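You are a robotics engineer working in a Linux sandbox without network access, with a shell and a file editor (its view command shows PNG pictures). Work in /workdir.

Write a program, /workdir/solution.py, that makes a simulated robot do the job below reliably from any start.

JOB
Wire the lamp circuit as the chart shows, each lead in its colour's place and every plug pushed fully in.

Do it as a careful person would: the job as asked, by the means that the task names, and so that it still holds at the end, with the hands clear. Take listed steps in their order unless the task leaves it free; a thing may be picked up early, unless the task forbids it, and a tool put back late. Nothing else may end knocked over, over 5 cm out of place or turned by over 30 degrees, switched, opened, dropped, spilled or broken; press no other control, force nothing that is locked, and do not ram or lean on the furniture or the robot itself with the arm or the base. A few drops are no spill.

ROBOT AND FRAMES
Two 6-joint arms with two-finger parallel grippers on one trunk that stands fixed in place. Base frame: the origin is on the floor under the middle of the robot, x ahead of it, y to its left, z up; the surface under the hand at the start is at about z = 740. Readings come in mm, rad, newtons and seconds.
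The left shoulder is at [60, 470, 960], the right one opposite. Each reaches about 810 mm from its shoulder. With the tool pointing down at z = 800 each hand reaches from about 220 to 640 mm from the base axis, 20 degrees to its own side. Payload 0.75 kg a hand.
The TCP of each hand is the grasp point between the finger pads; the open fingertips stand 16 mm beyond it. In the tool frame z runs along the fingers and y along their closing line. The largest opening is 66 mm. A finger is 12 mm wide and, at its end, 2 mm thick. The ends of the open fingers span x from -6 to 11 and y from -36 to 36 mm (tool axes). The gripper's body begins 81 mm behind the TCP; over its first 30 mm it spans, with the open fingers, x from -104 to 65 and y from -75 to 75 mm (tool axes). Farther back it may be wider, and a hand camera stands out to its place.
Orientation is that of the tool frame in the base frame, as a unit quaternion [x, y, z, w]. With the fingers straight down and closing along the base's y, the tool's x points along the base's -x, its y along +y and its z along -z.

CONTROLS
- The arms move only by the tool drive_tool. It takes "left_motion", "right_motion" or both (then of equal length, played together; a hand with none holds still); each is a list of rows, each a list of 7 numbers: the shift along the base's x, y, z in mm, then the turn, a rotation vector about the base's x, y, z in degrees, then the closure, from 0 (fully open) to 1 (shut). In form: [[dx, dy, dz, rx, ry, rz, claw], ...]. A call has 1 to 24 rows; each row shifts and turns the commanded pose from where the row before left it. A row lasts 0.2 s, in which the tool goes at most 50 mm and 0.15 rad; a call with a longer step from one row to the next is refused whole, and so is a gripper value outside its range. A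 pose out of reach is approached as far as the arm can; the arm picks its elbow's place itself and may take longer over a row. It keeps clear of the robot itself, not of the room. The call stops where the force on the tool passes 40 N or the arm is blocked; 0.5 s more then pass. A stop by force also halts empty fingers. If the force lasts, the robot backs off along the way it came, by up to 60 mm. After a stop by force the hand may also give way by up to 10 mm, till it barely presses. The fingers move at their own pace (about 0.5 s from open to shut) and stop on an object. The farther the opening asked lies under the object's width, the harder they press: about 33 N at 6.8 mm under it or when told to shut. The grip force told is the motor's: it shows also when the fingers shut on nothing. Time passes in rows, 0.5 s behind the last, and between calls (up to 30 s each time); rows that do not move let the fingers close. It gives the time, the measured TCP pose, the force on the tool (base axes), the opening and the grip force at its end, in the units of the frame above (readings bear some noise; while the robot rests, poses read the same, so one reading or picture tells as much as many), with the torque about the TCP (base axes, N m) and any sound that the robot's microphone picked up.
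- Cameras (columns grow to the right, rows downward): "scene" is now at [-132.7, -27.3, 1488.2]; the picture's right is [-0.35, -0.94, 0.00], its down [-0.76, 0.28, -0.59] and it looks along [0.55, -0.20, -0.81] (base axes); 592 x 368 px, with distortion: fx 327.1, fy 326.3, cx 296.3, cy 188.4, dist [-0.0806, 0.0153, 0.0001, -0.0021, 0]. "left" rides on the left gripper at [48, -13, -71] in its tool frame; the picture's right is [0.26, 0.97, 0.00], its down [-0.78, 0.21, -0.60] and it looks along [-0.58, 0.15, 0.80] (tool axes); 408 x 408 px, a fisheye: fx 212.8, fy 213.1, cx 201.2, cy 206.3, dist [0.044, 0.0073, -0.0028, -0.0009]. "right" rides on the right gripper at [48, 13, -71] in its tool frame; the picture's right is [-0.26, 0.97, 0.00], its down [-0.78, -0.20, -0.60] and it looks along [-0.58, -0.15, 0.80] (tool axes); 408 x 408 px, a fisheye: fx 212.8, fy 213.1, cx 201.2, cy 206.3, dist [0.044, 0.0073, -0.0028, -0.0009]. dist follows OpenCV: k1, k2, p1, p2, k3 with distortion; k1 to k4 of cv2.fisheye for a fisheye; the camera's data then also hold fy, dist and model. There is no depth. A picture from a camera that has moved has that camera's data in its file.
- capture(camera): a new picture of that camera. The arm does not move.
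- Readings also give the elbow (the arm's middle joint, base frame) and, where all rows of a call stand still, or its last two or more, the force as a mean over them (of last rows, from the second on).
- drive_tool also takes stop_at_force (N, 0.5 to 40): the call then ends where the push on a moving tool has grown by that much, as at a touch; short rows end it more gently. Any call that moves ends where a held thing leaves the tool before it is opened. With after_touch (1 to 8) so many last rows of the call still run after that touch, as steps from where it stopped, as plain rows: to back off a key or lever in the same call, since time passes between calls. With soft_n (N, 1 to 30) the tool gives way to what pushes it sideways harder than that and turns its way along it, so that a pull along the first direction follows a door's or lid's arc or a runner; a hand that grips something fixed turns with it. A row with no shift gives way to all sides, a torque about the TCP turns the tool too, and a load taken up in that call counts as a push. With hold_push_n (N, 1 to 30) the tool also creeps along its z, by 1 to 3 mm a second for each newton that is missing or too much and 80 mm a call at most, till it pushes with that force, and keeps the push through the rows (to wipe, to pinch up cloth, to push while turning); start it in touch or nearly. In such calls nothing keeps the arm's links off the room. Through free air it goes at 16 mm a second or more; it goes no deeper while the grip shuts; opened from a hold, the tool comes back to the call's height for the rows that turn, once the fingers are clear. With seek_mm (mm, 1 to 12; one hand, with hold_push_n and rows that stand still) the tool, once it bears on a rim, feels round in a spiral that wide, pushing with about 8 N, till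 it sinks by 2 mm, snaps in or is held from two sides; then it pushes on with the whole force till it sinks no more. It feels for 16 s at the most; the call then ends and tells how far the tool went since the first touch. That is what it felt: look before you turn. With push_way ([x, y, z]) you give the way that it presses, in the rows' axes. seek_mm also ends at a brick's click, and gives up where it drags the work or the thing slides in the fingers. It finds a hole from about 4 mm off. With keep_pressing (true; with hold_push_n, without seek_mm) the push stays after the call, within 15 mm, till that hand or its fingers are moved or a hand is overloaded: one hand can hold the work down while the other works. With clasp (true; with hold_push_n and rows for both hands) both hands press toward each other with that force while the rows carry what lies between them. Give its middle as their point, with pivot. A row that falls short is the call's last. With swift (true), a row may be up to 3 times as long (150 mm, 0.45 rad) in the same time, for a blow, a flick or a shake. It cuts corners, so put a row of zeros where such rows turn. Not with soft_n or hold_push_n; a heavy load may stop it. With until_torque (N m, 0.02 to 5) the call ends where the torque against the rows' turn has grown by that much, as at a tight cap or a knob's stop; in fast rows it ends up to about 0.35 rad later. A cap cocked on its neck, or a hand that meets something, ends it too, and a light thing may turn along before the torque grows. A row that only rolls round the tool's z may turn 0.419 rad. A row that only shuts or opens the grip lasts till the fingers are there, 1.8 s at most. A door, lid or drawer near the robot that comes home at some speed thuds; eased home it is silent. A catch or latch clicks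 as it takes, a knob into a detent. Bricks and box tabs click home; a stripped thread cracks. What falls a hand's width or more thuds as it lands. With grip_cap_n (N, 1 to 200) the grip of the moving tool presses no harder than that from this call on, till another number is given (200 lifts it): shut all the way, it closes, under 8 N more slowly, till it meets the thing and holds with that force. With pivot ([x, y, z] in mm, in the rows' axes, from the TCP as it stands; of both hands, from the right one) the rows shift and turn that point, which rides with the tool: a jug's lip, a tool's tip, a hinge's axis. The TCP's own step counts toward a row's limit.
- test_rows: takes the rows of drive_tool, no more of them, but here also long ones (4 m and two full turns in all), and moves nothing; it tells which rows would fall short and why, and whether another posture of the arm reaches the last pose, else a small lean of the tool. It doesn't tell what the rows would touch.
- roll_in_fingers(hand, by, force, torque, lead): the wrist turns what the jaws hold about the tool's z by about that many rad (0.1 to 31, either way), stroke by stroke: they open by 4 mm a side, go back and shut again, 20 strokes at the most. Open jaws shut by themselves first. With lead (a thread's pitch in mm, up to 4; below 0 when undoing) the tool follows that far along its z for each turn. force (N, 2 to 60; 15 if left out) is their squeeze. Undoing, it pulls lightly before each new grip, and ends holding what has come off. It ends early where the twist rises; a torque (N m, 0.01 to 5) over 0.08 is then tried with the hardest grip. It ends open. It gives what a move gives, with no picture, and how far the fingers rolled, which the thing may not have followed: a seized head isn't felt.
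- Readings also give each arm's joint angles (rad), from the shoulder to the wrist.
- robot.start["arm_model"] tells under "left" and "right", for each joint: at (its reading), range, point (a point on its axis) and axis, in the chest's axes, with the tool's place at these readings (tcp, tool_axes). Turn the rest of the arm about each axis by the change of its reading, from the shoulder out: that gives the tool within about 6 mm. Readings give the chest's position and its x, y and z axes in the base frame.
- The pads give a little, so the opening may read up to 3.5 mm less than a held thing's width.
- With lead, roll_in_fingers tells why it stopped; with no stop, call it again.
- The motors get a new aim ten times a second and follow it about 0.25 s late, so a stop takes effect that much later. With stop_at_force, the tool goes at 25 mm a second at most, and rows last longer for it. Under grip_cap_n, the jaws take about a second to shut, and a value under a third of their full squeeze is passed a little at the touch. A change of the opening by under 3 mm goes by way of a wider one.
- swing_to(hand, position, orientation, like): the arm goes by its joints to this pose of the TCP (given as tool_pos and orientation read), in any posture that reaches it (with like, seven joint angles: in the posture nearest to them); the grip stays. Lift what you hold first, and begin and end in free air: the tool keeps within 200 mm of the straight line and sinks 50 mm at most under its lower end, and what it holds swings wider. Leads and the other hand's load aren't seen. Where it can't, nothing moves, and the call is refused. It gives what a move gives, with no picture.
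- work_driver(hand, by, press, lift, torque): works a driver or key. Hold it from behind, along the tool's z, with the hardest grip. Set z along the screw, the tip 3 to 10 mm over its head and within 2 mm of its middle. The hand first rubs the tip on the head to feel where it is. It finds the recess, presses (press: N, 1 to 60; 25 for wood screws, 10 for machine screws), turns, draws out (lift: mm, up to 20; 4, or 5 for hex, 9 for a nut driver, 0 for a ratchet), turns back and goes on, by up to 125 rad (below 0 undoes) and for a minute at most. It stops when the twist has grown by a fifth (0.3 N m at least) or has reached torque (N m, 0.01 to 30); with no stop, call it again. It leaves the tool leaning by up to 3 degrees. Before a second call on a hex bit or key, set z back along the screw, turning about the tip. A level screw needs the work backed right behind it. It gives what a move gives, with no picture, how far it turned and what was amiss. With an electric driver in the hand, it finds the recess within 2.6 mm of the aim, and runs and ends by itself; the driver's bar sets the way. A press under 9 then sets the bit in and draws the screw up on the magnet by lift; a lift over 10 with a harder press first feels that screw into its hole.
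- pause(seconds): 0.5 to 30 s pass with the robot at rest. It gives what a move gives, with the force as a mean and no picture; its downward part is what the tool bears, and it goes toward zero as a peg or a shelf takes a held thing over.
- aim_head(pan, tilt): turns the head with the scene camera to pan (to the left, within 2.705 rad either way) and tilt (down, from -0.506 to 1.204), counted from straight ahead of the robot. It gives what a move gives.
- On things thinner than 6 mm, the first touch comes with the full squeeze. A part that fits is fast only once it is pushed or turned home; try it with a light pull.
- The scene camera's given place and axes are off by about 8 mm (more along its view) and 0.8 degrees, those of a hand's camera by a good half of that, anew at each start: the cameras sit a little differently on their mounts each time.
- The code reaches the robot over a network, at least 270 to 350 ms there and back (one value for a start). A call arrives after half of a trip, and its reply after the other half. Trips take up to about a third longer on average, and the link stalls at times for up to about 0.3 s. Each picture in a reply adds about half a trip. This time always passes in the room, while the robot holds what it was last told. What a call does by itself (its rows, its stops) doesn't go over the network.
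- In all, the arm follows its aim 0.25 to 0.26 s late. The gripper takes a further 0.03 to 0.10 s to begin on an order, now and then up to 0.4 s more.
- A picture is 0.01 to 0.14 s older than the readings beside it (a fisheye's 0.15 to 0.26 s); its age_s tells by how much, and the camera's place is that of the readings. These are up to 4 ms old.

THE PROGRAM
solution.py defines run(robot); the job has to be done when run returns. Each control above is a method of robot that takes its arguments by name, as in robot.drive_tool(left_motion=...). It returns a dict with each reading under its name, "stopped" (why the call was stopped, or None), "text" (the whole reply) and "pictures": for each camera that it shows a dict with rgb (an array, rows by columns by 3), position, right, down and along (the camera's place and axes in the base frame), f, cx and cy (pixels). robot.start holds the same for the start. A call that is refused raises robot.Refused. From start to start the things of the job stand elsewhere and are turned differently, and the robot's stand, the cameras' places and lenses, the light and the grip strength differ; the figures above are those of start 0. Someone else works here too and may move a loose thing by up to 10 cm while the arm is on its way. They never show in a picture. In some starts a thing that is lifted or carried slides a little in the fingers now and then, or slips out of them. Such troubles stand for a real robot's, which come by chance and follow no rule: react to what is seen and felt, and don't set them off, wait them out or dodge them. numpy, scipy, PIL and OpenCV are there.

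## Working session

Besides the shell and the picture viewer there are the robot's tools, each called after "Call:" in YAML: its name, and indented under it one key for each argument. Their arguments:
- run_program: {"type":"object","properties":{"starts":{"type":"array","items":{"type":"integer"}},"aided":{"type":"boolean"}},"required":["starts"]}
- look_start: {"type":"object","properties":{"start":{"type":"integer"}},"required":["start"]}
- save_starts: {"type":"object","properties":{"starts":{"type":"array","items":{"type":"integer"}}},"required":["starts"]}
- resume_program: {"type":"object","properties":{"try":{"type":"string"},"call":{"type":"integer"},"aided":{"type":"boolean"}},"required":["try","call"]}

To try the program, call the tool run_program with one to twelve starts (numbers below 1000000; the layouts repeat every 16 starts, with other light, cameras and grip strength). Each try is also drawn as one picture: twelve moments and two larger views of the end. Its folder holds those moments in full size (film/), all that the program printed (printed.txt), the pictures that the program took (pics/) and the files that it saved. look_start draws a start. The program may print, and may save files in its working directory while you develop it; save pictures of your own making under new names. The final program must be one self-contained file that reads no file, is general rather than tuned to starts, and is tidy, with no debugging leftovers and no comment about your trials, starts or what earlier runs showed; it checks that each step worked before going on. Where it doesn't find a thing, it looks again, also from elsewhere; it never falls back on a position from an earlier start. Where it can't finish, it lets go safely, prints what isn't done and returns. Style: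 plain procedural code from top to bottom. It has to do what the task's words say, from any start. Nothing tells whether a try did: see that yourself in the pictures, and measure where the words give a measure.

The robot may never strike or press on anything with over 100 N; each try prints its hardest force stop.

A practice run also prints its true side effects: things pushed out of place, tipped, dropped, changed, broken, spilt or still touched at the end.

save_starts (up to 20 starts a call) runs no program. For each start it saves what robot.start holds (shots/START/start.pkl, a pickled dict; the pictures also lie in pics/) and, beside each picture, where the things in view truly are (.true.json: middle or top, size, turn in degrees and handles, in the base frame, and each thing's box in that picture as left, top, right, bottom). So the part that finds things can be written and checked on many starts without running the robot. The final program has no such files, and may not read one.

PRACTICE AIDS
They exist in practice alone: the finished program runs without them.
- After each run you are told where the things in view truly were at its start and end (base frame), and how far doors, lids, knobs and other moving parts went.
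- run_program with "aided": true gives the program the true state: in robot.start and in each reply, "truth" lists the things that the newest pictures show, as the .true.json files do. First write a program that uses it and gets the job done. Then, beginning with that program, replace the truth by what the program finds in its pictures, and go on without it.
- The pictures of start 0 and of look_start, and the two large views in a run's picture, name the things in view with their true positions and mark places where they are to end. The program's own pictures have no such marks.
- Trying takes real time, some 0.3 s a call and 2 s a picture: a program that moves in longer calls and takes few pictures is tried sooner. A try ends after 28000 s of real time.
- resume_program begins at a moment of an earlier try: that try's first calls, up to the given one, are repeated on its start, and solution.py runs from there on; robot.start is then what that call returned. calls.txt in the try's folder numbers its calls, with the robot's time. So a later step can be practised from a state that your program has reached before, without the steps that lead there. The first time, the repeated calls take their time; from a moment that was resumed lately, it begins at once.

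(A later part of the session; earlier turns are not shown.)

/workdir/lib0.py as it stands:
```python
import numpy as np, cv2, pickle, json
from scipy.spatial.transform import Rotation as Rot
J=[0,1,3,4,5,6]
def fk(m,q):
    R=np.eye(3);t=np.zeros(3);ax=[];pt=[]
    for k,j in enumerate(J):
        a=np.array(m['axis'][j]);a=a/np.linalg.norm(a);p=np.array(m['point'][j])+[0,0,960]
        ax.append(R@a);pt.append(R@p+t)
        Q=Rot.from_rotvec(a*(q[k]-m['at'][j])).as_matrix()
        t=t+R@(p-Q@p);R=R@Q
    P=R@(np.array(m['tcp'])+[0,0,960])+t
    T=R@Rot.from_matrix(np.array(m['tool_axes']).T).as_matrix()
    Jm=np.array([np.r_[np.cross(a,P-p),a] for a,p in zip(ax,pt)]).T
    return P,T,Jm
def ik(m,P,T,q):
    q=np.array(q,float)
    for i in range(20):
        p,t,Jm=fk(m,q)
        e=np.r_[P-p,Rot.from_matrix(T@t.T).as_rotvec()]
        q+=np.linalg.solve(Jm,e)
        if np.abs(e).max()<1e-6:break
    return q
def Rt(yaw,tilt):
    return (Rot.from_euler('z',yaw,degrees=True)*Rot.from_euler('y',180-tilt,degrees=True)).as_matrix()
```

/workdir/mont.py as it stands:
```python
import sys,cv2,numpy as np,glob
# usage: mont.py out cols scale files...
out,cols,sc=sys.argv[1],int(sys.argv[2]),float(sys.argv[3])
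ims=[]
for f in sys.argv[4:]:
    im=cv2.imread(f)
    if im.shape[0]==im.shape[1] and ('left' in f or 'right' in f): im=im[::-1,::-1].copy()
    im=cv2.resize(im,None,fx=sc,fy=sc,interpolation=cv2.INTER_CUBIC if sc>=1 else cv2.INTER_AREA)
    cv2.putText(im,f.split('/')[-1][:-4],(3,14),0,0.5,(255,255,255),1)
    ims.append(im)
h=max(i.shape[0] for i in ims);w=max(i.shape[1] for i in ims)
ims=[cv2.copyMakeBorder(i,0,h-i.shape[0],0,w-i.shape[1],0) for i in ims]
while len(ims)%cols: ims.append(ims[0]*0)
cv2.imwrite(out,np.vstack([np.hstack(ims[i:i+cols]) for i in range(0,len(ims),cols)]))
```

Call:
run_program:
  starts: [5]
  aided: true

```text
start 5: the program ran to its end; ended at 213 s after 234 calls; force stops 1, the hardest at 40 N; side effects: none; picture: runs/004_start5/film.png
truly, at the start (base frame, mm): red test lead middle [318.0, 212.0, 743.0]; red banana plug middle [396.0, 291.0, 746.0], turned -90.0 degrees; red banana plug middle [395.0, 131.0, 746.0], turned -90.0 degrees; yellow test lead middle [314.0, 215.0, 742.0]; yellow banana plug middle [417.0, 349.0, 746.0], turned -86.0 degrees; yellow banana plug middle [433.0, 95.0, 746.0], turned -86.0 degrees; blue test lead middle [333.0, -104.0, 743.0]; blue banana plug middle [393.0, -11.0, 746.0], turned -79.0 degrees; blue banana plug middle [424.0, -168.0, 746.0], turned -79.0 degrees; black test lead middle [274.0, -81.0, 742.0]; black banana plug middle [402.0, 28.0, 746.0], turned -98.0 degrees; black banana plug middle [365.0, -223.0, 746.0], turned -98.0 degrees; ammeter middle [550.0, 0.0, 802.0], turned -90.0 degrees; lamp box middle [537.0, -135.0, 800.0], turned -89.0 degrees; battery supply middle [550.0, 155.0, 795.0], turned -90.0 degrees; switch box middle [539.0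, 297.0, 780.0], turned -89.0 degrees
truly, at the end (base frame, mm): red test lead middle [318.0, 212.0, 743.0]; red banana plug middle [396.0, 291.0, 746.0], turned -90.0 degrees; red banana plug middle [395.0, 131.0, 746.0], turned -90.0 degrees; yellow test lead middle [314.0, 215.0, 742.0]; yellow banana plug middle [417.0, 349.0, 746.0], turned -86.0 degrees; yellow banana plug middle [433.0, 95.0, 746.0], turned -86.0 degrees; blue test lead middle [333.0, -104.0, 743.0]; blue banana plug middle [393.0, -11.0, 746.0], turned -79.0 degrees; blue banana plug middle [424.0, -168.0, 746.0], turned -79.0 degrees; black test lead middle [274.0, -81.0, 742.0]; black banana plug middle [402.0, 28.0, 746.0], turned -98.0 degrees; black banana plug middle [365.0, -223.0, 746.0], turned -98.0 degrees; battery supply middle [550.0, 155.0, 795.0], turned -90.0 degrees; ammeter middle [550.0, 0.0, 802.0], turned -90.0 degrees; switch box middle [539.0, 297.0, 780.0], turned -89.0 degrees; red t-shirt middle [556.0, -469.0, 774.0]
5.0, 7.9, -3.6] w 40.0 0.1 
192 sweep1 -16 pos [425.6, -71.4, 785.6] err [ -4.4 -80.4  -9.4] [-0.2 -0.4  1. ] F [5.1, 8.0, -3.7] w 40.0 0.0 
194 sweep1 -12 pos [425.7, -72.3, 786.2] err [ -4.3 -85.3  -8.8] [-0.4 -0.3  0.8] F [-1.4, -2.4, -2.0] w 40.0 0.1 
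196 sweep1 -8 pos [428.4, -68.8, 791.3] err [ -1.6 -85.8  -3.7] [ 0.1 -0.7  0.5] F [-3.2, -4.9, -0.5] w 40.0 0.0 
198 sweep1 -4 pos [429.7, -63.6, 795.1] err [ -0.3 -84.6   0.1] [ 0.4 -0.9  0.3] F [-4.3, -7.2, 1.6] w 40.0 0.1 
200 sweep1 0 pos [430.2, -59.0, 794.7] err [  0.2 -84.   -0.3] [ 0.5 -0.9  0.2] F [-4.9, -7.4, 2.3] w 40.0 0.1 
202 sweep2 4 pos [429.8, -59.3, 795.6] err [ -0.2 -84.3  -3.4] [ 0.3 -0.7  0.2] F [-3.0, -5.4, -0.3] w 40.0 0.1 
204 sweep2 8 pos [429.3, -59.7, 795.6] err [ -0.7 -84.7  -7.4] [ 0.1 -0.5  0.2] F [-0.1, 0.3, -1.9] w 40.0 0.1 
206 sweep2 12 pos [428.1, -60.7, 795.4] err [ -1.9 -85.7 -11.6] [-0.4 -0.3  0.3] F [0.6, 0.5, -2.7] w 40.0 0.1 
208 sweep2 16 pos [428.2, -61.2, 798.3] err [ -1.8 -86.2 -12.7] [-0.4 -0.2  0.3] F [2.1, 1.9, -3.8] w 40.0 0.0 
210 sweep2 12 pos [428.2, -60.0, 798.8] err [ -1.8 -85.   -8.2] [-0.2 -0.3  0.4] F [0.8, 0.0, -1.7] w 40.0 0.0 
212 sweep2 8 pos [429.3, -58.3, 799.5] err [ -0.7 -83.3  -3.5] [ 0.3 -0.7  0.7] F [-0.5, -0.9, -0.1] w 40.0 0.2 
214 sweep2 4 pos [430.0, -57.2, 799.8] err [  0.  -82.2   0.8] [ 0.7 -0.9  0.6] F [-2.3, -3.7, 2.6] w 40.0 0.0 
216 sweep2 0 pos [430.5, -56.5, 796.9] err [  0.5 -81.5   1.9] [ 0.7 -1.   0.5] F [-1.5, -2.2, 2.8] w 40.0 0.0 
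218 sweep2 -4 pos [430.4, -56.3, 793.9] err [  0.4 -81.3   2.9] [ 0.7 -1.   0.6] F [-1.3, -1.7, 2.7] w 40.0 0.0 
220 sweep2 -8 pos [430.6, -56.1, 789.6] err [  0.6 -81.1   2.6] [ 0.8 -1.1  0.6] F [0.7, -2.0, 2.5] w 40.0 0.1 
222 sweep2 -12 pos [430.9, -55.6, 786.5] err [  0.9 -80.6   3.5] [ 0.9 -1.1  0.6] F [-1.1, -1.1, 2.5] w 40.0 0.1 
224 sweep2 -16 pos [430.7, -55.9, 782.0] err [  0.7 -80.9   3. ] [ 0.9 -1.1  0.6] F [-0.4, -1.3, 2.6] w 40.0 0.1 
226 sweep2 -12 pos [430.5, -56.3, 781.8] err [  0.5 -81.3  -1.2] [ 0.7 -1.1  0.5] F [0.9, 2.3, -0.2] w 40.0 0.0 
228 sweep2 -8 pos [429.4, -57.9, 781.0] err [ -0.6 -82.9  -6. ] [ 0.3 -0.7  0.3] F [0.3, -0.3, -1.2] w 40.0 0.0 
230 sweep2 -4 pos [428.4, -59.2, 780.9] err [ -1.6 -84.2 -10.1] [-0.2 -0.4  0.4] F [1.8, 3.9, -3.5] w 40.0 0.0 
232 sweep2 0 pos [428.1, -59.7, 782.3] err [ -1.9 -84.7 -12.7] [-0.4 -0.3  0.3] F [3.1, 3.0, -4.2] w 40.0 0.1 
234  pos [328.7, -407.4, 980.9] err [ -1.3 -77.4   0.9] [ 1.3 -0.1  0.1] F [-0.5, 0.9, -2.6] w 40.0 0.1
```

```bash
cd /workdir; ls runs; d=$(ls -d runs/*start5|tail -1); python3 mont.py tmp/a.png 4 1.1 $(ls $d/pics/*left.png | sed -n '2,3p;5,6p') $(ls $d/pics/*right.png | sed -n '2,3p;5,6p')
```

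```text
002_start1
003_start0
004_start5
```

View /workdir/tmp/a.png

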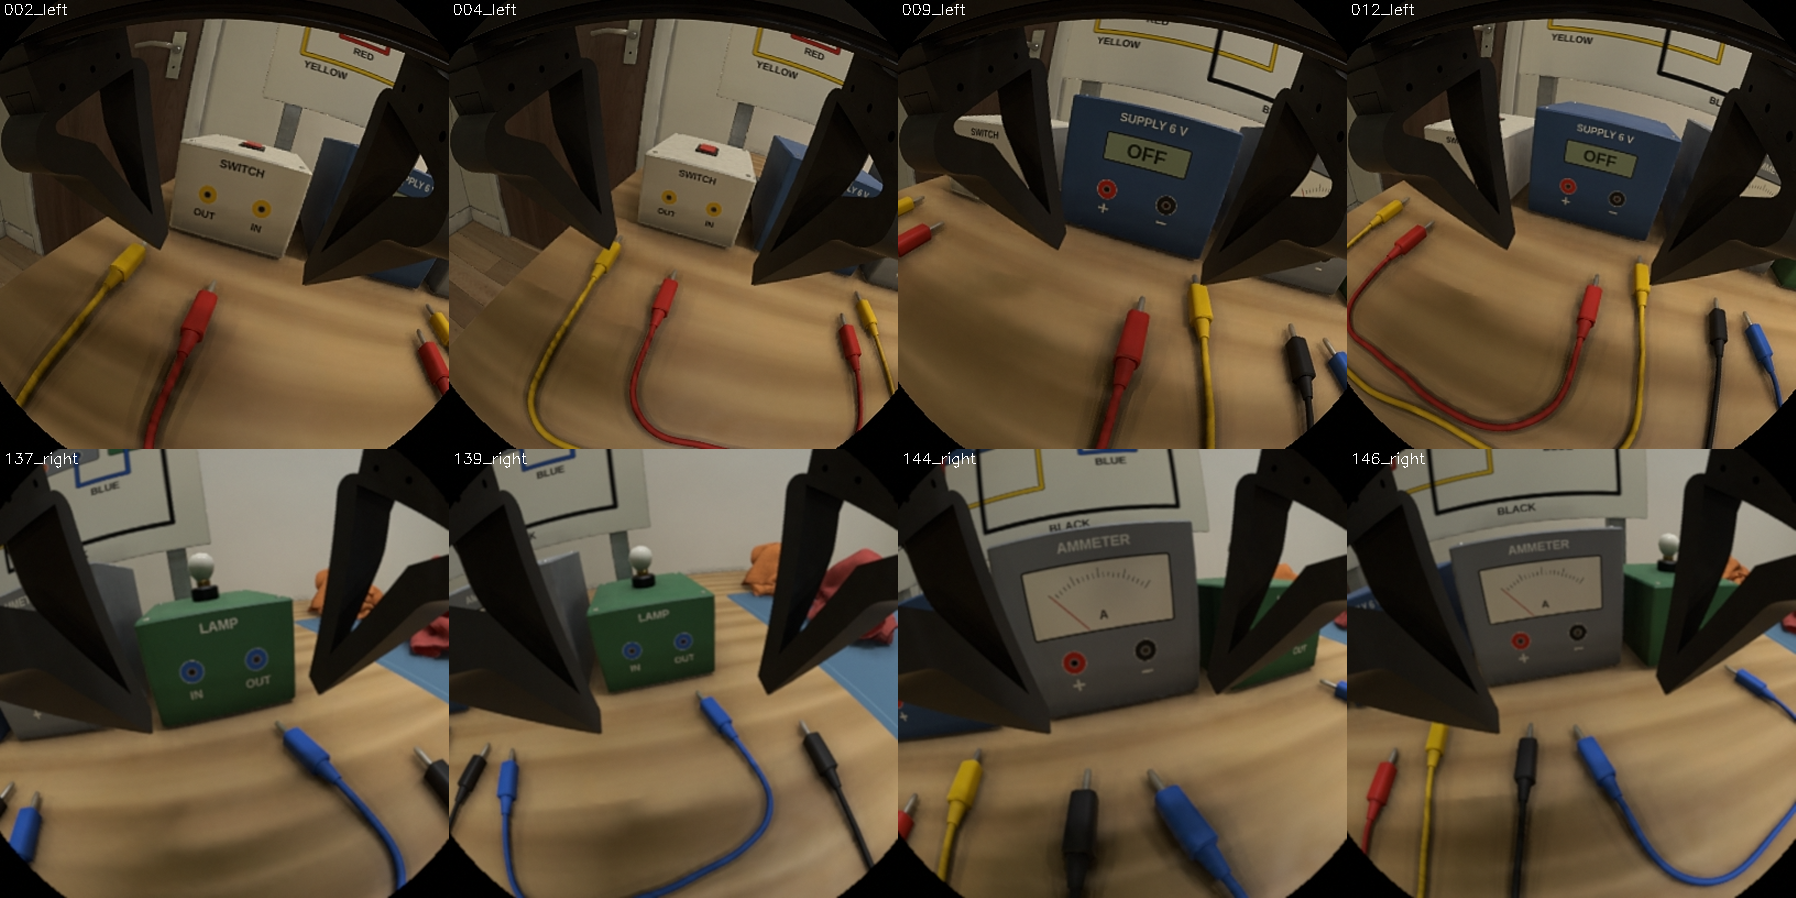

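```bash
cd /workdir; grep -v sweep runs/004_start5/printed.txt | cut -c1-330; grep sweep runs/004_start5/printed.txt | head -48 | cut -c1-120
```

```text
1 switch box pos [410.5, 298.0, 803.8] err [1.5 1.  3.8] [-0.1 -0.9 -0. ] F [0.9, -0.9, 2.8] w 66.1 0.1 
3 switch box pos [368.2, 299.1, 827.3] err [-0.8  2.1 -2.7] [ 0.  -0.1  0.6] F [3.5, -2.3, -3.1] w 66.1 0.0 
5 switch box pos [426.7, 298.2, 791.9] err [-2.3  1.2  1.9] [ 0.3 -0.3 -0.4] F [-0.6, 1.6, 3.3] w 66.1 0.2 
7 battery supply pos [418.3, 159.3, 796.9] err [-1.7  4.3 -3.1] [ 0.1 -0.   0.3] F [-3.8, 5.5, 1.0] w 66.1 0.0 
9 battery supply pos [378.5, 159.7, 821.0] err [-1.5  4.7 -9. ] [0.9 0.1 0.4] F [2.8, -2.2, -3.4] w 66.1 0.1 
11 battery supply pos [437.5, 157.6, 789.2] err [-2.5  2.6 -0.8] [ 0.3 -0.1 -0.5] F [-1.9, 1.9, 2.2] w 66.1 0.0 
13 ammeter pos [419.2, 18.7, 794.2] err [-0.8 18.7 -5.8] [ 0.7 -1.   0.1] F [-4.5, 7.9, 2.2] w 66.1 0.0 
15 ammeter pos [419.0, 18.4, 794.2] err [ 39.   18.4 -35.8] [  0.7 -10.9   0.1] F [-3.7, 7.0, 0.8] w 66.1 0.0 
17 ammeter pos [465.6, 6.8, 763.5] err [ 25.6   6.8 -26.5] [  0.8 -11.2  -1.5] F [-13.1, 13.1, 14.9] w 66.1 0.0 
19  pos [466.8, 5.5, 763.9] err [  36.8 -174.5  -31.1] [ -0.1 -26.4  -2. ] F [-0.9, 0.9, 1.1] w 54.9 0.1 stopped in row 1 (left hand): the force on the tool passed its limit at 40 N (the readings are from after the stop); the commanded pose is now the measured one
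117  pos [369.5, 149.8, 949.3] err [  39.5 -180.2  -30.7] [  0.  -26.6  -1.4] F [3.9, -5.9, 0.2] w 39.4 0.0 
118 lamp box pos [406.6, -134.2, 807.5] err [-0.4  0.8  7.5] [ 0.7 -0.7  0.8] F [0.9, 1.3, 2.4] w 65.8 0.1 
120 lamp box pos [366.6, -137.7, 827.1] err [-0.4 -2.7 -2.9] [-0.  -0.   0.1] F [3.0, 4.3, -4.5] w 65.8 0.0 
122 lamp box pos [424.9, -137.6, 796.7] err [-2.1 -2.6  6.7] [ 0.4 -0.2  0.6] F [0.2, -1.9, 2.6] w 65.8 0.0 
124 ammeter pos [416.0, -4.0, 800.5] err [-4.  -4.   0.5] [ 0.3 -0.4  0.6] F [-4.1, -8.7, 2.0] w 65.8 0.1 
126 ammeter pos [377.0, -5.2, 818.3] err [ -3.   -5.2 -11.7] [-1.1 -0.   0.2] F [1.6, 3.1, -3.8] w 65.8 0.0 
128 ammeter pos [437.2, 0.7, 795.0] err [-2.8  0.7  5. ] [ 0.6 -0.4  1. ] F [1.1, 2.0, 1.6] w 65.8 0.0 
130 battery supply pos [426.2, 74.6, 794.2] err [  6.2 -80.4  -5.8] [ 0.1 -5.3  1. ] F [-5.4, -14.2, 2.1] w 65.8 0.0 
132 battery supply pos [411.7, 71.7, 792.8] err [ 31.7 -83.3 -37.2] [ -0.7 -10.6   0.5] F [6.8, 14.0, -3.2] w 65.8 0.0 
134 battery supply pos [439.1, 75.9, 791.5] err [ -0.9 -79.1   1.5] [ 0.6 -0.6  1.1] F [1.3, 2.4, 2.5] w 65.8 0.0 
136  pos [429.4, -57.2, 786.1] err [ -0.6 -82.2  -8.9] [-0.  -0.4  0.7] F [5.1, 7.9, -4.0] w 40.0 0.0 
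234  pos [328.7, -407.4, 980.9] err [ -1.3 -77.4   0.9] [ 1.3 -0.1  0.1] F [-0.5, 0.9, -2.6] w 40.0 0.1 
21 sweep0 4 pos [467.5, 6.1, 765.7] err [  33.5 -173.9  -29.3] [  0.5 -26.3  -1.8] F [-3.8, 7.7, 2.3] w 39.5 0.1 
23 sweep0 8 pos [473.3, 7.5, 767.2] err [  35.3 -172.5  -27.8] [  0.6 -26.4  -1.6] F [-5.4, 7.3, 3.1] w 39.5 0.1 
25 sweep0 12 pos [476.8, 6.5, 767.6] err [  34.8 -173.5  -27.4] [  0.5 -26.4  -1.7] F [-4.9, 8.1, 3.1] w 39.5 0.0 
27 sweep0 16 pos [479.8, 6.1, 768.0] err [  33.8 -173.9  -27. ] [  0.6 -26.4  -1.8] F [-5.4, 8.3, 3.5] w 39.5 0.1 
29 sweep0 12 pos [480.0, 6.3, 768.1] err [  38.  -173.7  -26.9] [  0.5 -26.5  -1.7] F [0.1, -1.5, 1.2] w 39.5 0.0 
31 sweep0 8 pos [478.8, 6.5, 767.4] err [  40.8 -173.5  -27.6] [  0.6 -26.5  -1.4] F [2.7, -3.3, 0.0] w 39.5 0.0 
33 sweep0 4 pos [473.9, 8.5, 762.8] err [  39.9 -171.5  -32.2] [  0.8 -26.3  -1.6] F [3.0, -6.4, -1.4] w 39.4 0.0 
35 sweep0 0 pos [473.2, 9.2, 762.9] err [  43.2 -170.8  -32.1] [  1.  -26.7  -1.8] F [7.0, -9.0, -2.6] w 39.1 0.1 
37 sweep0 -4 pos [471.1, 10.8, 762.9] err [  45.1 -169.2  -32.1] [  1.2 -26.6  -1.5] F [6.4, -9.4, -1.8] w 39.1 0.1 
39 sweep0 -8 pos [468.7, 12.3, 762.9] err [  46.7 -167.7  -32.1] [  1.1 -26.7  -1.4] F [7.5, -8.0, -1.4] w 39.1 0.2 
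41 sweep0 -12 pos [465.2, 14.0, 763.2] err [  47.2 -166.   -31.8] [  1.3 -26.7  -1.4] F [6.6, -8.0, -0.9] w 39.1 0.1 
43 sweep0 -16 pos [462.8, 14.4, 763.6] err [  48.8 -165.6  -31.4] [  1.3 -26.8  -1.1] F [7.9, -7.7, -1.8] w 39.3 0.0 
45 sweep0 -12 pos [462.4, 14.2, 763.6] err [  44.4 -165.8  -31.4] [  1.4 -26.7  -1. ] F [2.1, 0.3, 0.4] w 39.4 0.2 
47 sweep0 -8 pos [461.8, 13.0, 763.2] err [  39.8 -167.   -31.8] [  1.2 -26.3  -1. ] F [-3.1, 6.1, 1.2] w 39.4 0.4 
49 sweep0 -4 pos [461.6, 8.4, 765.4] err [  35.6 -171.6  -29.6] [  0.6 -26.4  -1.3] F [-3.9, 6.0, 3.2] w 39.4 0.2 
51 sweep0 0 pos [463.9, 6.7, 767.2] err [  33.9 -173.3  -27.8] [  0.5 -26.4  -1.6] F [-4.1, 7.8, 3.1] w 39.4 0.1 
53 sweep1 4 pos [465.2, 9.0, 765.0] err [  35.2 -175.   -30. ] [  0.6 -26.4  -1.8] F [2.1, -5.0, 0.1] w 39.4 0.0 
55 sweep1 8 pos [464.5, 10.7, 763.1] err [  34.5 -177.3  -31.9] [  0.7 -26.6  -2.2] F [4.3, -9.0, -1.9] w 39.0 0.0 
57 sweep1 12 pos [463.3, 13.1, 763.4] err [  33.3 -178.9  -31.6] [  0.7 -26.7  -2.6] F [4.8, -10.7, -2.3] w 38.7 0.1 
59 sweep1 16 pos [462.6, 15.3, 763.5] err [  32.6 -180.7  -31.5] [  0.5 -26.7  -2.8] F [4.6, -10.0, -2.3] w 38.6 0.0 
61 sweep1 12 pos [462.5, 16.0, 763.6] err [  32.5 -176.   -31.4] [  0.4 -26.4  -2.3] F [-1.2, 1.1, 1.7] w 39.0 0.1 
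63 sweep1 8 pos [464.8, 14.8, 767.2] err [  34.8 -173.2  -27.8] [  0.3 -26.4  -1.5] F [-4.6, 7.3, 2.3] w 39.4 0.0 
65 sweep1 4 pos [466.7, 12.7, 767.0] err [  36.7 -171.3  -28. ] [  0.3 -26.4  -1.4] F [-4.1, 7.9, 3.4] w 39.4 0.1 
67 sweep1 0 pos [468.2, 10.5, 766.3] err [  38.2 -169.5  -28.7] [  0.5 -26.4  -1. ] F [-4.4, 8.2, 3.5] w 39.4 0.1 
69 sweep1 -4 pos [468.3, 6.8, 766.5] err [  38.3 -169.2  -28.5] [  0.4 -26.4  -1.1] F [-4.5, 8.7, 3.1] w 39.4 0.1 
71 sweep1 -8 pos [468.8, 2.1, 766.8] err [  38.8 -169.9  -28.2] [  0.5 -26.4  -1. ] F [-4.1, 8.7, 3.0] w 39.4 0.1 
73 sweep1 -12 pos [468.6, -1.4, 766.1] err [  38.6 -169.4  -28.9] [  0.5 -26.4  -1. ] F [-4.4, 9.0, 3.0] w 39.4 0.0 
75 sweep1 -16 pos [468.5, -5.8, 766.2] err [  38.5 -169.8  -28.8] [  0.6 -26.4  -1.1] F [-3.9, 9.4, 3.1] w 39.4 0.1 
77 sweep1 -12 pos [467.7, -4.7, 763.8] err [  37.7 -172.7  -31.2] [  0.7 -26.4  -1.5] F [2.3, -4.8, -0.8] w 39.4 0.1 
79 sweep1 -8 pos [466.8, -3.4, 762.5] err [  36.8 -175.4  -32.5] [  0.9 -26.7  -2. ] F [5.8, -10.3, -1.6] w 39.0 0.1 
81 sweep1 -4 pos [465.5, -1.2, 762.8] err [  35.5 -177.2  -32.2] [  0.8 -26.7  -2.3] F [5.5, -10.5, -1.6] w 39.0 0.0 
83 sweep1 0 pos [463.9, 1.8, 762.8] err [  33.9 -178.2  -32.2] [  0.8 -26.6  -2.3] F [4.8, -10.1, -2.5] w 39.0 0.1 
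85 sweep2 4 pos [463.0, 3.4, 762.9] err [  33.  -176.6  -36.1] [  0.8 -26.4  -2.2] F [5.1, -9.1, -4.1] w 39.1 0.1 
87 sweep2 8 pos [462.7, 4.8, 762.8] err [  32.7 -175.2  -40.2] [  1.  -26.1  -1.9] F [2.8, -6.7, -4.9] w 39.3 0.0 
89 sweep2 12 pos [463.7, 5.8, 766.1] err [  33.7 -174.2  -40.9] [  1.  -26.1  -1.8] F [3.9, -7.7, -6.3] w 39.4 0.0 
91 sweep2 16 pos [464.1, 5.8, 769.8] err [  34.1 -174.2  -41.2] [  1.  -26.1  -1.7] F [4.0, -7.8, -5.9] w 39.4 0.0 
93 sweep2 12 pos [464.3, 6.0, 770.0] err [  34.3 -174.   -37. ] [  1.  -26.1  -1.7] F [0.7, -5.1, -3.3] w 39.4 0.0 
95 sweep2 8 pos [464.5, 5.8, 770.3] err [  34.5 -174.2  -32.7] [  1.  -26.2  -1.8] F [-1.3, 2.0, 0.6] w 39.4 0.1 
97 sweep2 4 pos [465.4, 4.8, 771.4] err [  35.4 -175.2  -27.6] [  0.6 -26.4  -1.6] F [-2.5, 2.8, 3.1] w 39.4 0.2 
99 sweep2 0 pos [465.3, 5.0, 768.3] err [  35.3 -175.   -26.7] [  0.5 -26.4  -1.7] F [-3.4, 3.7, 3.0] w 39.4 0.1 
101 sweep2 -4 pos [465.0, 6.0, 763.4] err [  35.  -174.   -27.6] [  0.6 -26.4  -1.8] F [-2.7, 4.1, 3.4] w 39.4 0.1 
103 sweep2 -8 pos [465.3, 5.8, 763.1] err [  35.3 -174.2  -23.9] [  0.5 -26.6  -1.7] F [-4.4, 7.1, 5.6] w 39.5 1.1 
105 sweep2 -12 pos [465.4, 5.3, 763.2] err [  35.4 -174.7  -19.8] [  0.6 -26.8  -1.8] F [-10.0, 11.7, 12.2] w 40.1 2.1 
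107 sweep2 -16 pos [465.5, 5.0, 763.2] err [  35.5 -175.   -15.8] [  0.6 -27.2  -1.6] F [-10.9, 13.6, 14.5] w 40.5 3.7 
109 sweep2 -12 pos [465.5, 5.0, 763.3] err [  35.5 -175.   -19.7] [  0.5 -27.1  -1.3] F [-10.0, 14.8, 12.8] w 40.5 3.4 
111 sweep2 -8 pos [465.5, 5.1, 763.2] err [  35.5 -174.9  -23.8] [  0.7 -27.1  -1.4] F [-6.2, 4.0, 8.6] w 40.2 2.6 
113 sweep2 -4 pos [465.4, 5.4, 763.0] err [  35.4 -174.6  -28. ] [  0.9 -26.9  -1.6] F [-1.9, 1.7, 4.7] w 39.5 1.1 
115 sweep2 0 pos [465.4, 5.6, 763.0] err [  35.4 -174.4  -32. ] [  0.9 -26.7  -1.6] F [2.1, -5.2, -0.9] w 39.3 0.5 
```

```bash
cd /workdir; cat >> lib0.py <<'EOF'
def project(cam,X):
    """X in camera axes"""
    X=np.asarray(X,float);k=cam['dist']
    if cam['model']=='fisheye':
        r=np.hypot(X[...,0],X[...,1])+1e-9;t=np.arctan2(r,X[...,2]);t2=t*t
        s=t*(1+t2*(k[0]+t2*(k[1]+t2*(k[2]+t2*k[3]))))/r
        x,y=X[...,0]*s,X[...,1]*s
    else:
        a,b=X[...,0]/X[...,2],X[...,1]/X[...,2];r2=a*a+b*b;s=1+r2*(k[0]+r2*(k[1]+r2*k[4]))
        x=a*s+2*k[2]*a*b+k[3]*(r2+2*a*a);y=b*s+k[2]*(r2+2*b*b)+2*k[3]*a*b
    return np.stack([cam['f']*x+cam['cx'],cam['fy']*y+cam['cy']],-1)
def campose(c):
    return np.array(c['position'],float),Rot.from_matrix(np.array([c['right'],c['down'],c['along']]).T).as_matrix()
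def sample(im,uv):
    return cv2.remap(im,uv[...,0].astype(np.float32),uv[...,1].astype(np.float32),cv2.INTER_CUBIC)
def boxframe(t):
    Rb=Rot.from_euler('z',t['yaw']+90,degrees=True).as_matrix()
    return np.r_[t['centre'][:2],740]+Rb@[-60,0,0],Rb
EOF
python3 -c "
from lib0 import *
L=pickle.load(open('runs/004_start5/log.pkl','rb'))
T={x['name']:x for x in L[0][2]['truth']}
ims=[]
for i in (2,8,119,125):
    tag,_,r=L[i];c=list(r['pictures'].values())[0];p,R=campose(c)
    o,Rb=boxframe(T[tag])
    y,z=np.meshgrid(np.arange(90,-90,-0.25),np.arange(150,-20,-0.25))
    X=o+np.stack([0*y,y,z],-1)@Rb.T
    im=sample(c['rgb'],project(c,(X-p)@R))[:,:,::-1].copy()
    w,_,h=T[tag]['size']
    if 'lamp' in tag:h=80
    cv2.rectangle(im,(int(360-2*w),int(600-4*h)),(int(360+2*w),600),(0,0,255))
    ims.append(im)
    print({k:v for k,v in c.items() if k!='rgb'})
cv2.imwrite('tmp/a.png',np.vstack([np.hstack(ims[:2]),np.hstack(ims[2:])]))
"
```

```text
{'position': array([332.2, 285.8, 841. ]), 'right': array([-0.2179,  0.9666, -0.1354]), 'down': array([0.3603, 0.2086, 0.9092]), 'along': array([ 0.907 ,  0.1494, -0.3937]), 'f': 212.8, 'cx': 201.2, 'cy': 206.3, 'fy': 213.1, 'dist': array([ 0.044 ,  0.0073, -0.0028, -0.0009]), 'model': 'fisheye', 'age_s': 0.236}
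{'position': array([341.1, 146.4, 835.5]), 'right': array([-0.2248,  0.9658, -0.129 ]), 'down': array([0.3708, 0.2073, 0.9053]), 'along': array([ 0.9011,  0.1557, -0.4047]), 'f': 212.8, 'cx': 201.2, 'cy': 206.3, 'fy': 213.1, 'dist': array([ 0.044 ,  0.0073, -0.0028, -0.0009]), 'model': 'fisheye', 'age_s': 0.24}
{'position': array([ 329.6, -123.9,  844.3]), 'right': array([0.2067, 0.9678, 0.1437]), 'down': array([ 0.3626, -0.2122,  0.9075]), 'along': array([ 0.9088, -0.1355, -0.3948]), 'f': 212.8, 'cx': 201.2, 'cy': 206.3, 'fy': 213.1, 'dist': array([ 0.044 ,  0.0073, -0.0028, -0.0009]), 'model': 'fisheye', 'age_s': 0.222}
{'position': array([339.2,   6.8, 837.9]), 'right': array([0.2122, 0.9679, 0.1347]), 'down': array([ 0.3678, -0.2068,  0.9066]), 'along': array([ 0.9053, -0.1428, -0.3998]), 'f': 212.8, 'cx': 201.2, 'cy': 206.3, 'fy': 213.1, 'dist': array([ 0.044 ,  0.0073, -0.0028, -0.0009]), 'model': 'fisheye', 'age_s': 0.241}
```

View /workdir/tmp/a.png

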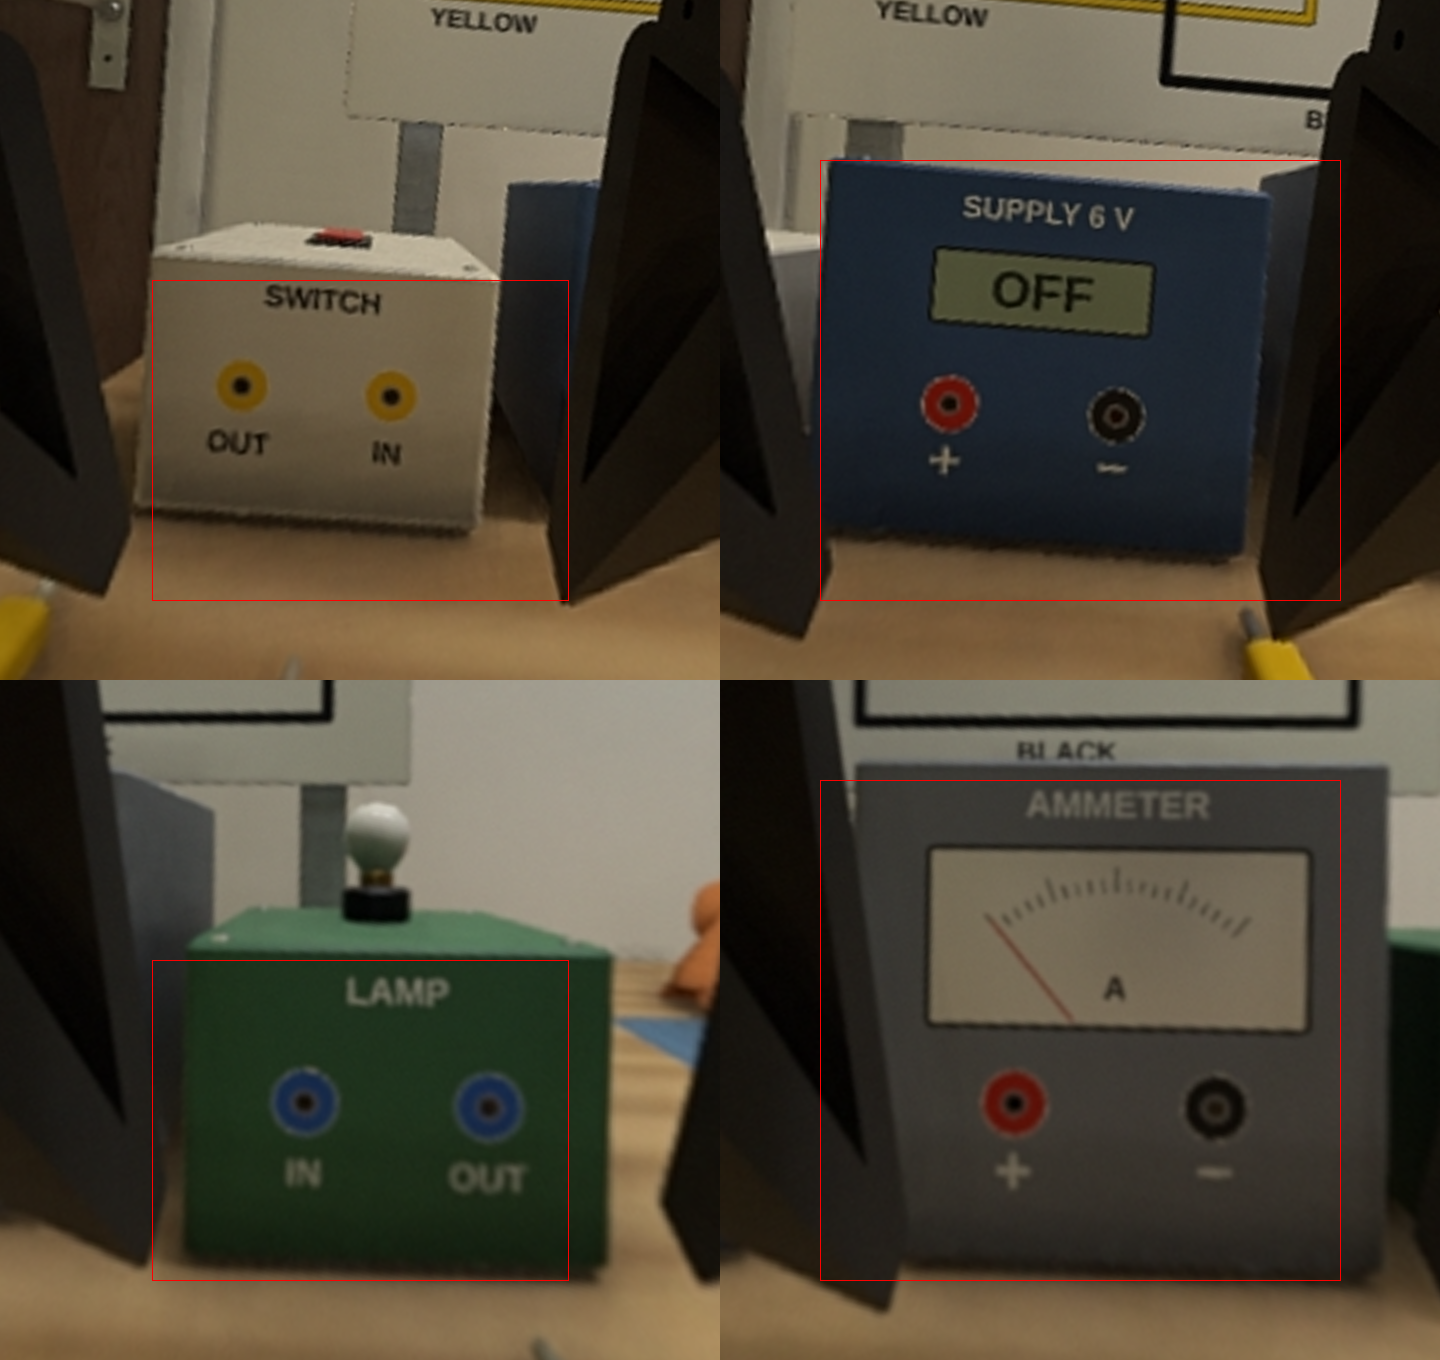

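```bash
cd /workdir; python3 -c "
from lib0 import *
np.set_printoptions(precision=1,suppress=True,linewidth=200)
ims=[]
for i in range(16):
    s=pickle.load(open(f'shots/{i}/start.pkl','rb'))
    o=[]
    for h in('left','right'):
        c=s['pictures'][h];p,R=campose(c)
        P=np.array(s[h+'_tool_pos']);T=Rot.from_quat(s[h+'_orientation']).as_matrix()
        o.append((T.T@(p-P),Rot.from_matrix(T.T@R).as_rotvec(degrees=True),c['f'],c['cx'],c['cy'],c['dist'][0]))
        im=c['rgb'][:,:,::-1].copy()
        X=np.array([[x,y,16] for x in(-6,6) for y in(-33,33)])@T.T+P
        for u in project(c,(X-p)@R): cv2.circle(im,tuple(int(v) for v in u),2,(0,255,0),-1)
        ims.append(im[::-1,::-1])
    c=s['pictures']['scene']
    print(i,*o[0],'|',*o[1],'|',c['f'],c['dist'][0])
ims=ims[0::2]
cv2.imwrite('tmp/a.png',np.vstack([np.hstack(ims[i*4:i*4+4]) for i in range(4)]))
"
```

```text
0 [ 48.  -13.  -71.9] [-31.1 -23.9  72.4] 212.8 201.2 206.3 0.044 | [ 47.6  13.8 -71.3] [-25.6 -33.4 100.8] 212.8 201.2 206.3 0.044 | 327.1 -0.0806
1 [ 47.8 -12.5 -71.7] [-31.3 -24.   72.4] 212.8 201.2 206.3 0.044 | [ 48.5  11.4 -71.6] [-25.8 -33.3 100.8] 212.8 201.2 206.3 0.044 | 266.4 -0.0806
2 [ 48.2 -12.3 -71.8] [-31.2 -24.   72.5] 212.8 201.2 206.3 0.044 | [ 48.9  11.5 -71.6] [-25.7 -33.3 100.9] 212.8 201.2 206.3 0.044 | 286.8 -0.0806
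3 [ 48.5 -12.4 -71.7] [-31.2 -23.9  72.4] 212.8 201.2 206.3 0.044 | [ 47.9  11.5 -71.2] [-25.8 -33.3 100.8] 212.8 201.2 206.3 0.044 | 257.6 -0.0806
4 [ 48.1 -12.5 -71.4] [-31.1 -23.9  72.5] 212.8 201.2 206.3 0.044 | [ 48.9  12.1 -71.3] [-25.7 -33.1 100.9] 212.8 201.2 206.3 0.044 | 310.7 -0.0806
5 [ 48.5 -12.5 -71.6] [-31.2 -24.1  72.4] 212.8 201.2 206.3 0.044 | [ 47.5  11.7 -71.3] [-25.8 -33.4 100.9] 212.8 201.2 206.3 0.044 | 284.8 -0.0806
6 [ 47.5 -12.8 -71.8] [-31.1 -23.9  72.4] 212.8 201.2 206.3 0.044 | [ 49.2  13.1 -71.4] [-25.6 -33.3 100.7] 212.8 201.2 206.3 0.044 | 313.9 -0.0806
7 [ 47.6 -12.3 -71.6] [-31.2 -24.   72.3] 212.8 201.2 206.3 0.044 | [ 49.5  13.  -71.5] [-25.7 -33.4 100.8] 212.8 201.2 206.3 0.044 | 303.5 -0.0806
8 [ 48.4 -12.9 -71.3] [-31.1 -24.   72.3] 212.8 201.2 206.3 0.044 | [ 47.1  12.6 -71.3] [-25.7 -33.4 100.7] 212.8 201.2 206.3 0.044 | 288.5 -0.0806
9 [ 48.4 -13.1 -72.2] [-31.3 -24.   72.4] 212.8 201.2 206.3 0.044 | [ 46.5  12.8 -71.5] [-25.7 -33.5 100.9] 212.8 201.2 206.3 0.044 | 327.6 -0.0806
10 [ 47.9 -12.8 -71.8] [-31.2 -24.1  72.4] 212.8 201.2 206.3 0.044 | [ 48.5  13.9 -71.6] [-25.7 -33.4 100.7] 212.8 201.2 206.3 0.044 | 279.9 -0.0806
11 [ 48.5 -12.5 -71.6] [-31.2 -23.8  72.5] 212.8 201.2 206.3 0.044 | [ 48.3  11.5 -71.1] [-25.8 -33.2 100.8] 212.8 201.2 206.3 0.044 | 277.3 -0.0806
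12 [ 47.9 -13.2 -71.6] [-31.1 -23.9  72.5] 212.8 201.2 206.3 0.044 | [ 47.3  14.1 -71.4] [-25.5 -33.3 100.8] 212.8 201.2 206.3 0.044 | 260.2 -0.0806
13 [ 47.7 -12.9 -71.5] [-31.2 -24.1  72.5] 212.8 201.2 206.3 0.044 | [ 48.   13.5 -71.7] [-25.8 -33.4 100.8] 212.8 201.2 206.3 0.044 | 301.2 -0.0806
14 [ 48.5 -12.6 -71.7] [-31.1 -24.   72.4] 212.8 201.2 206.3 0.044 | [ 47.1  11.9 -71.1] [-25.7 -33.4 100.8] 212.8 201.2 206.3 0.044 | 278.6 -0.0806
15 [ 48.2 -12.2 -71.6] [-31.  -24.1  72.4] 212.8 201.2 206.3 0.044 | [ 48.1  11.6 -71.2] [-25.6 -33.5 100.8] 212.8 201.2 206.3 0.044 | 302.3 -0.0806
```

View /workdir/tmp/a.png

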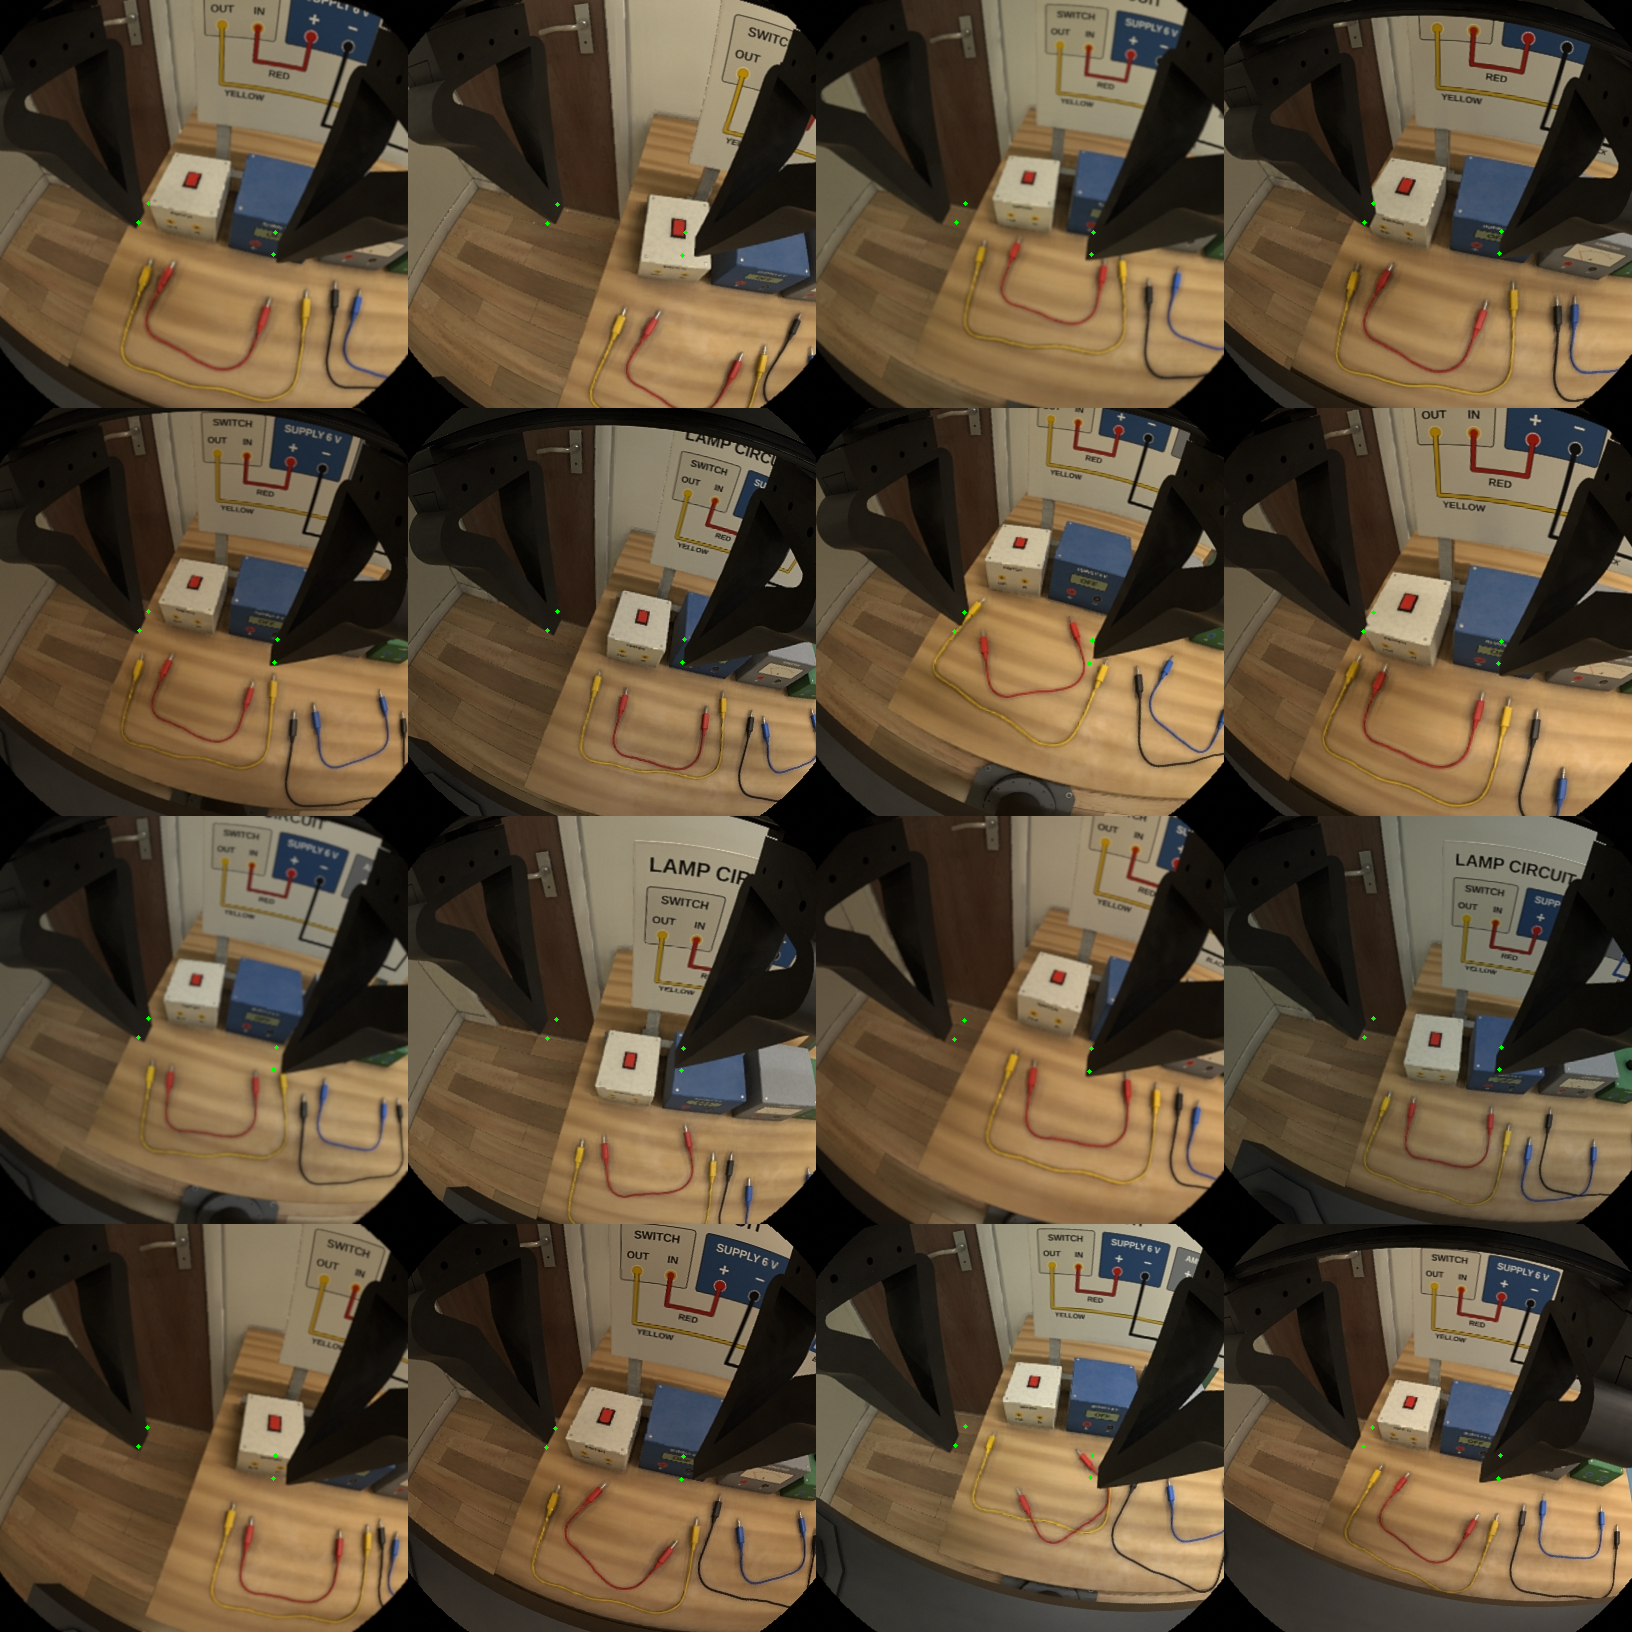

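```bash
cd /workdir; python3 -c "
from lib0 import *
L=pickle.load(open('runs/004_start5/log.pkl','rb'))
def crop(i,x,y,r,s):
    c=list(L[i][2]['pictures'].values())[0]['rgb'][::-1,::-1,::-1]
    return cv2.resize(cv2.convertScaleAbs(c[y-r:y+r,x-r:x+r],alpha=1.5),(s,s),interpolation=cv2.INTER_CUBIC)
a=[crop(6,215,170,75,600),crop(12,220,160,75,600),crop(129,190,180,75,600)]
b=[crop(8,240,320,75,600),crop(125,210,333,75,600),crop(123,200,180,75,600)]
cv2.imwrite('tmp/a.png',np.vstack([np.hstack(a),np.hstack(b)]))
"
```

```text
(no output)
```

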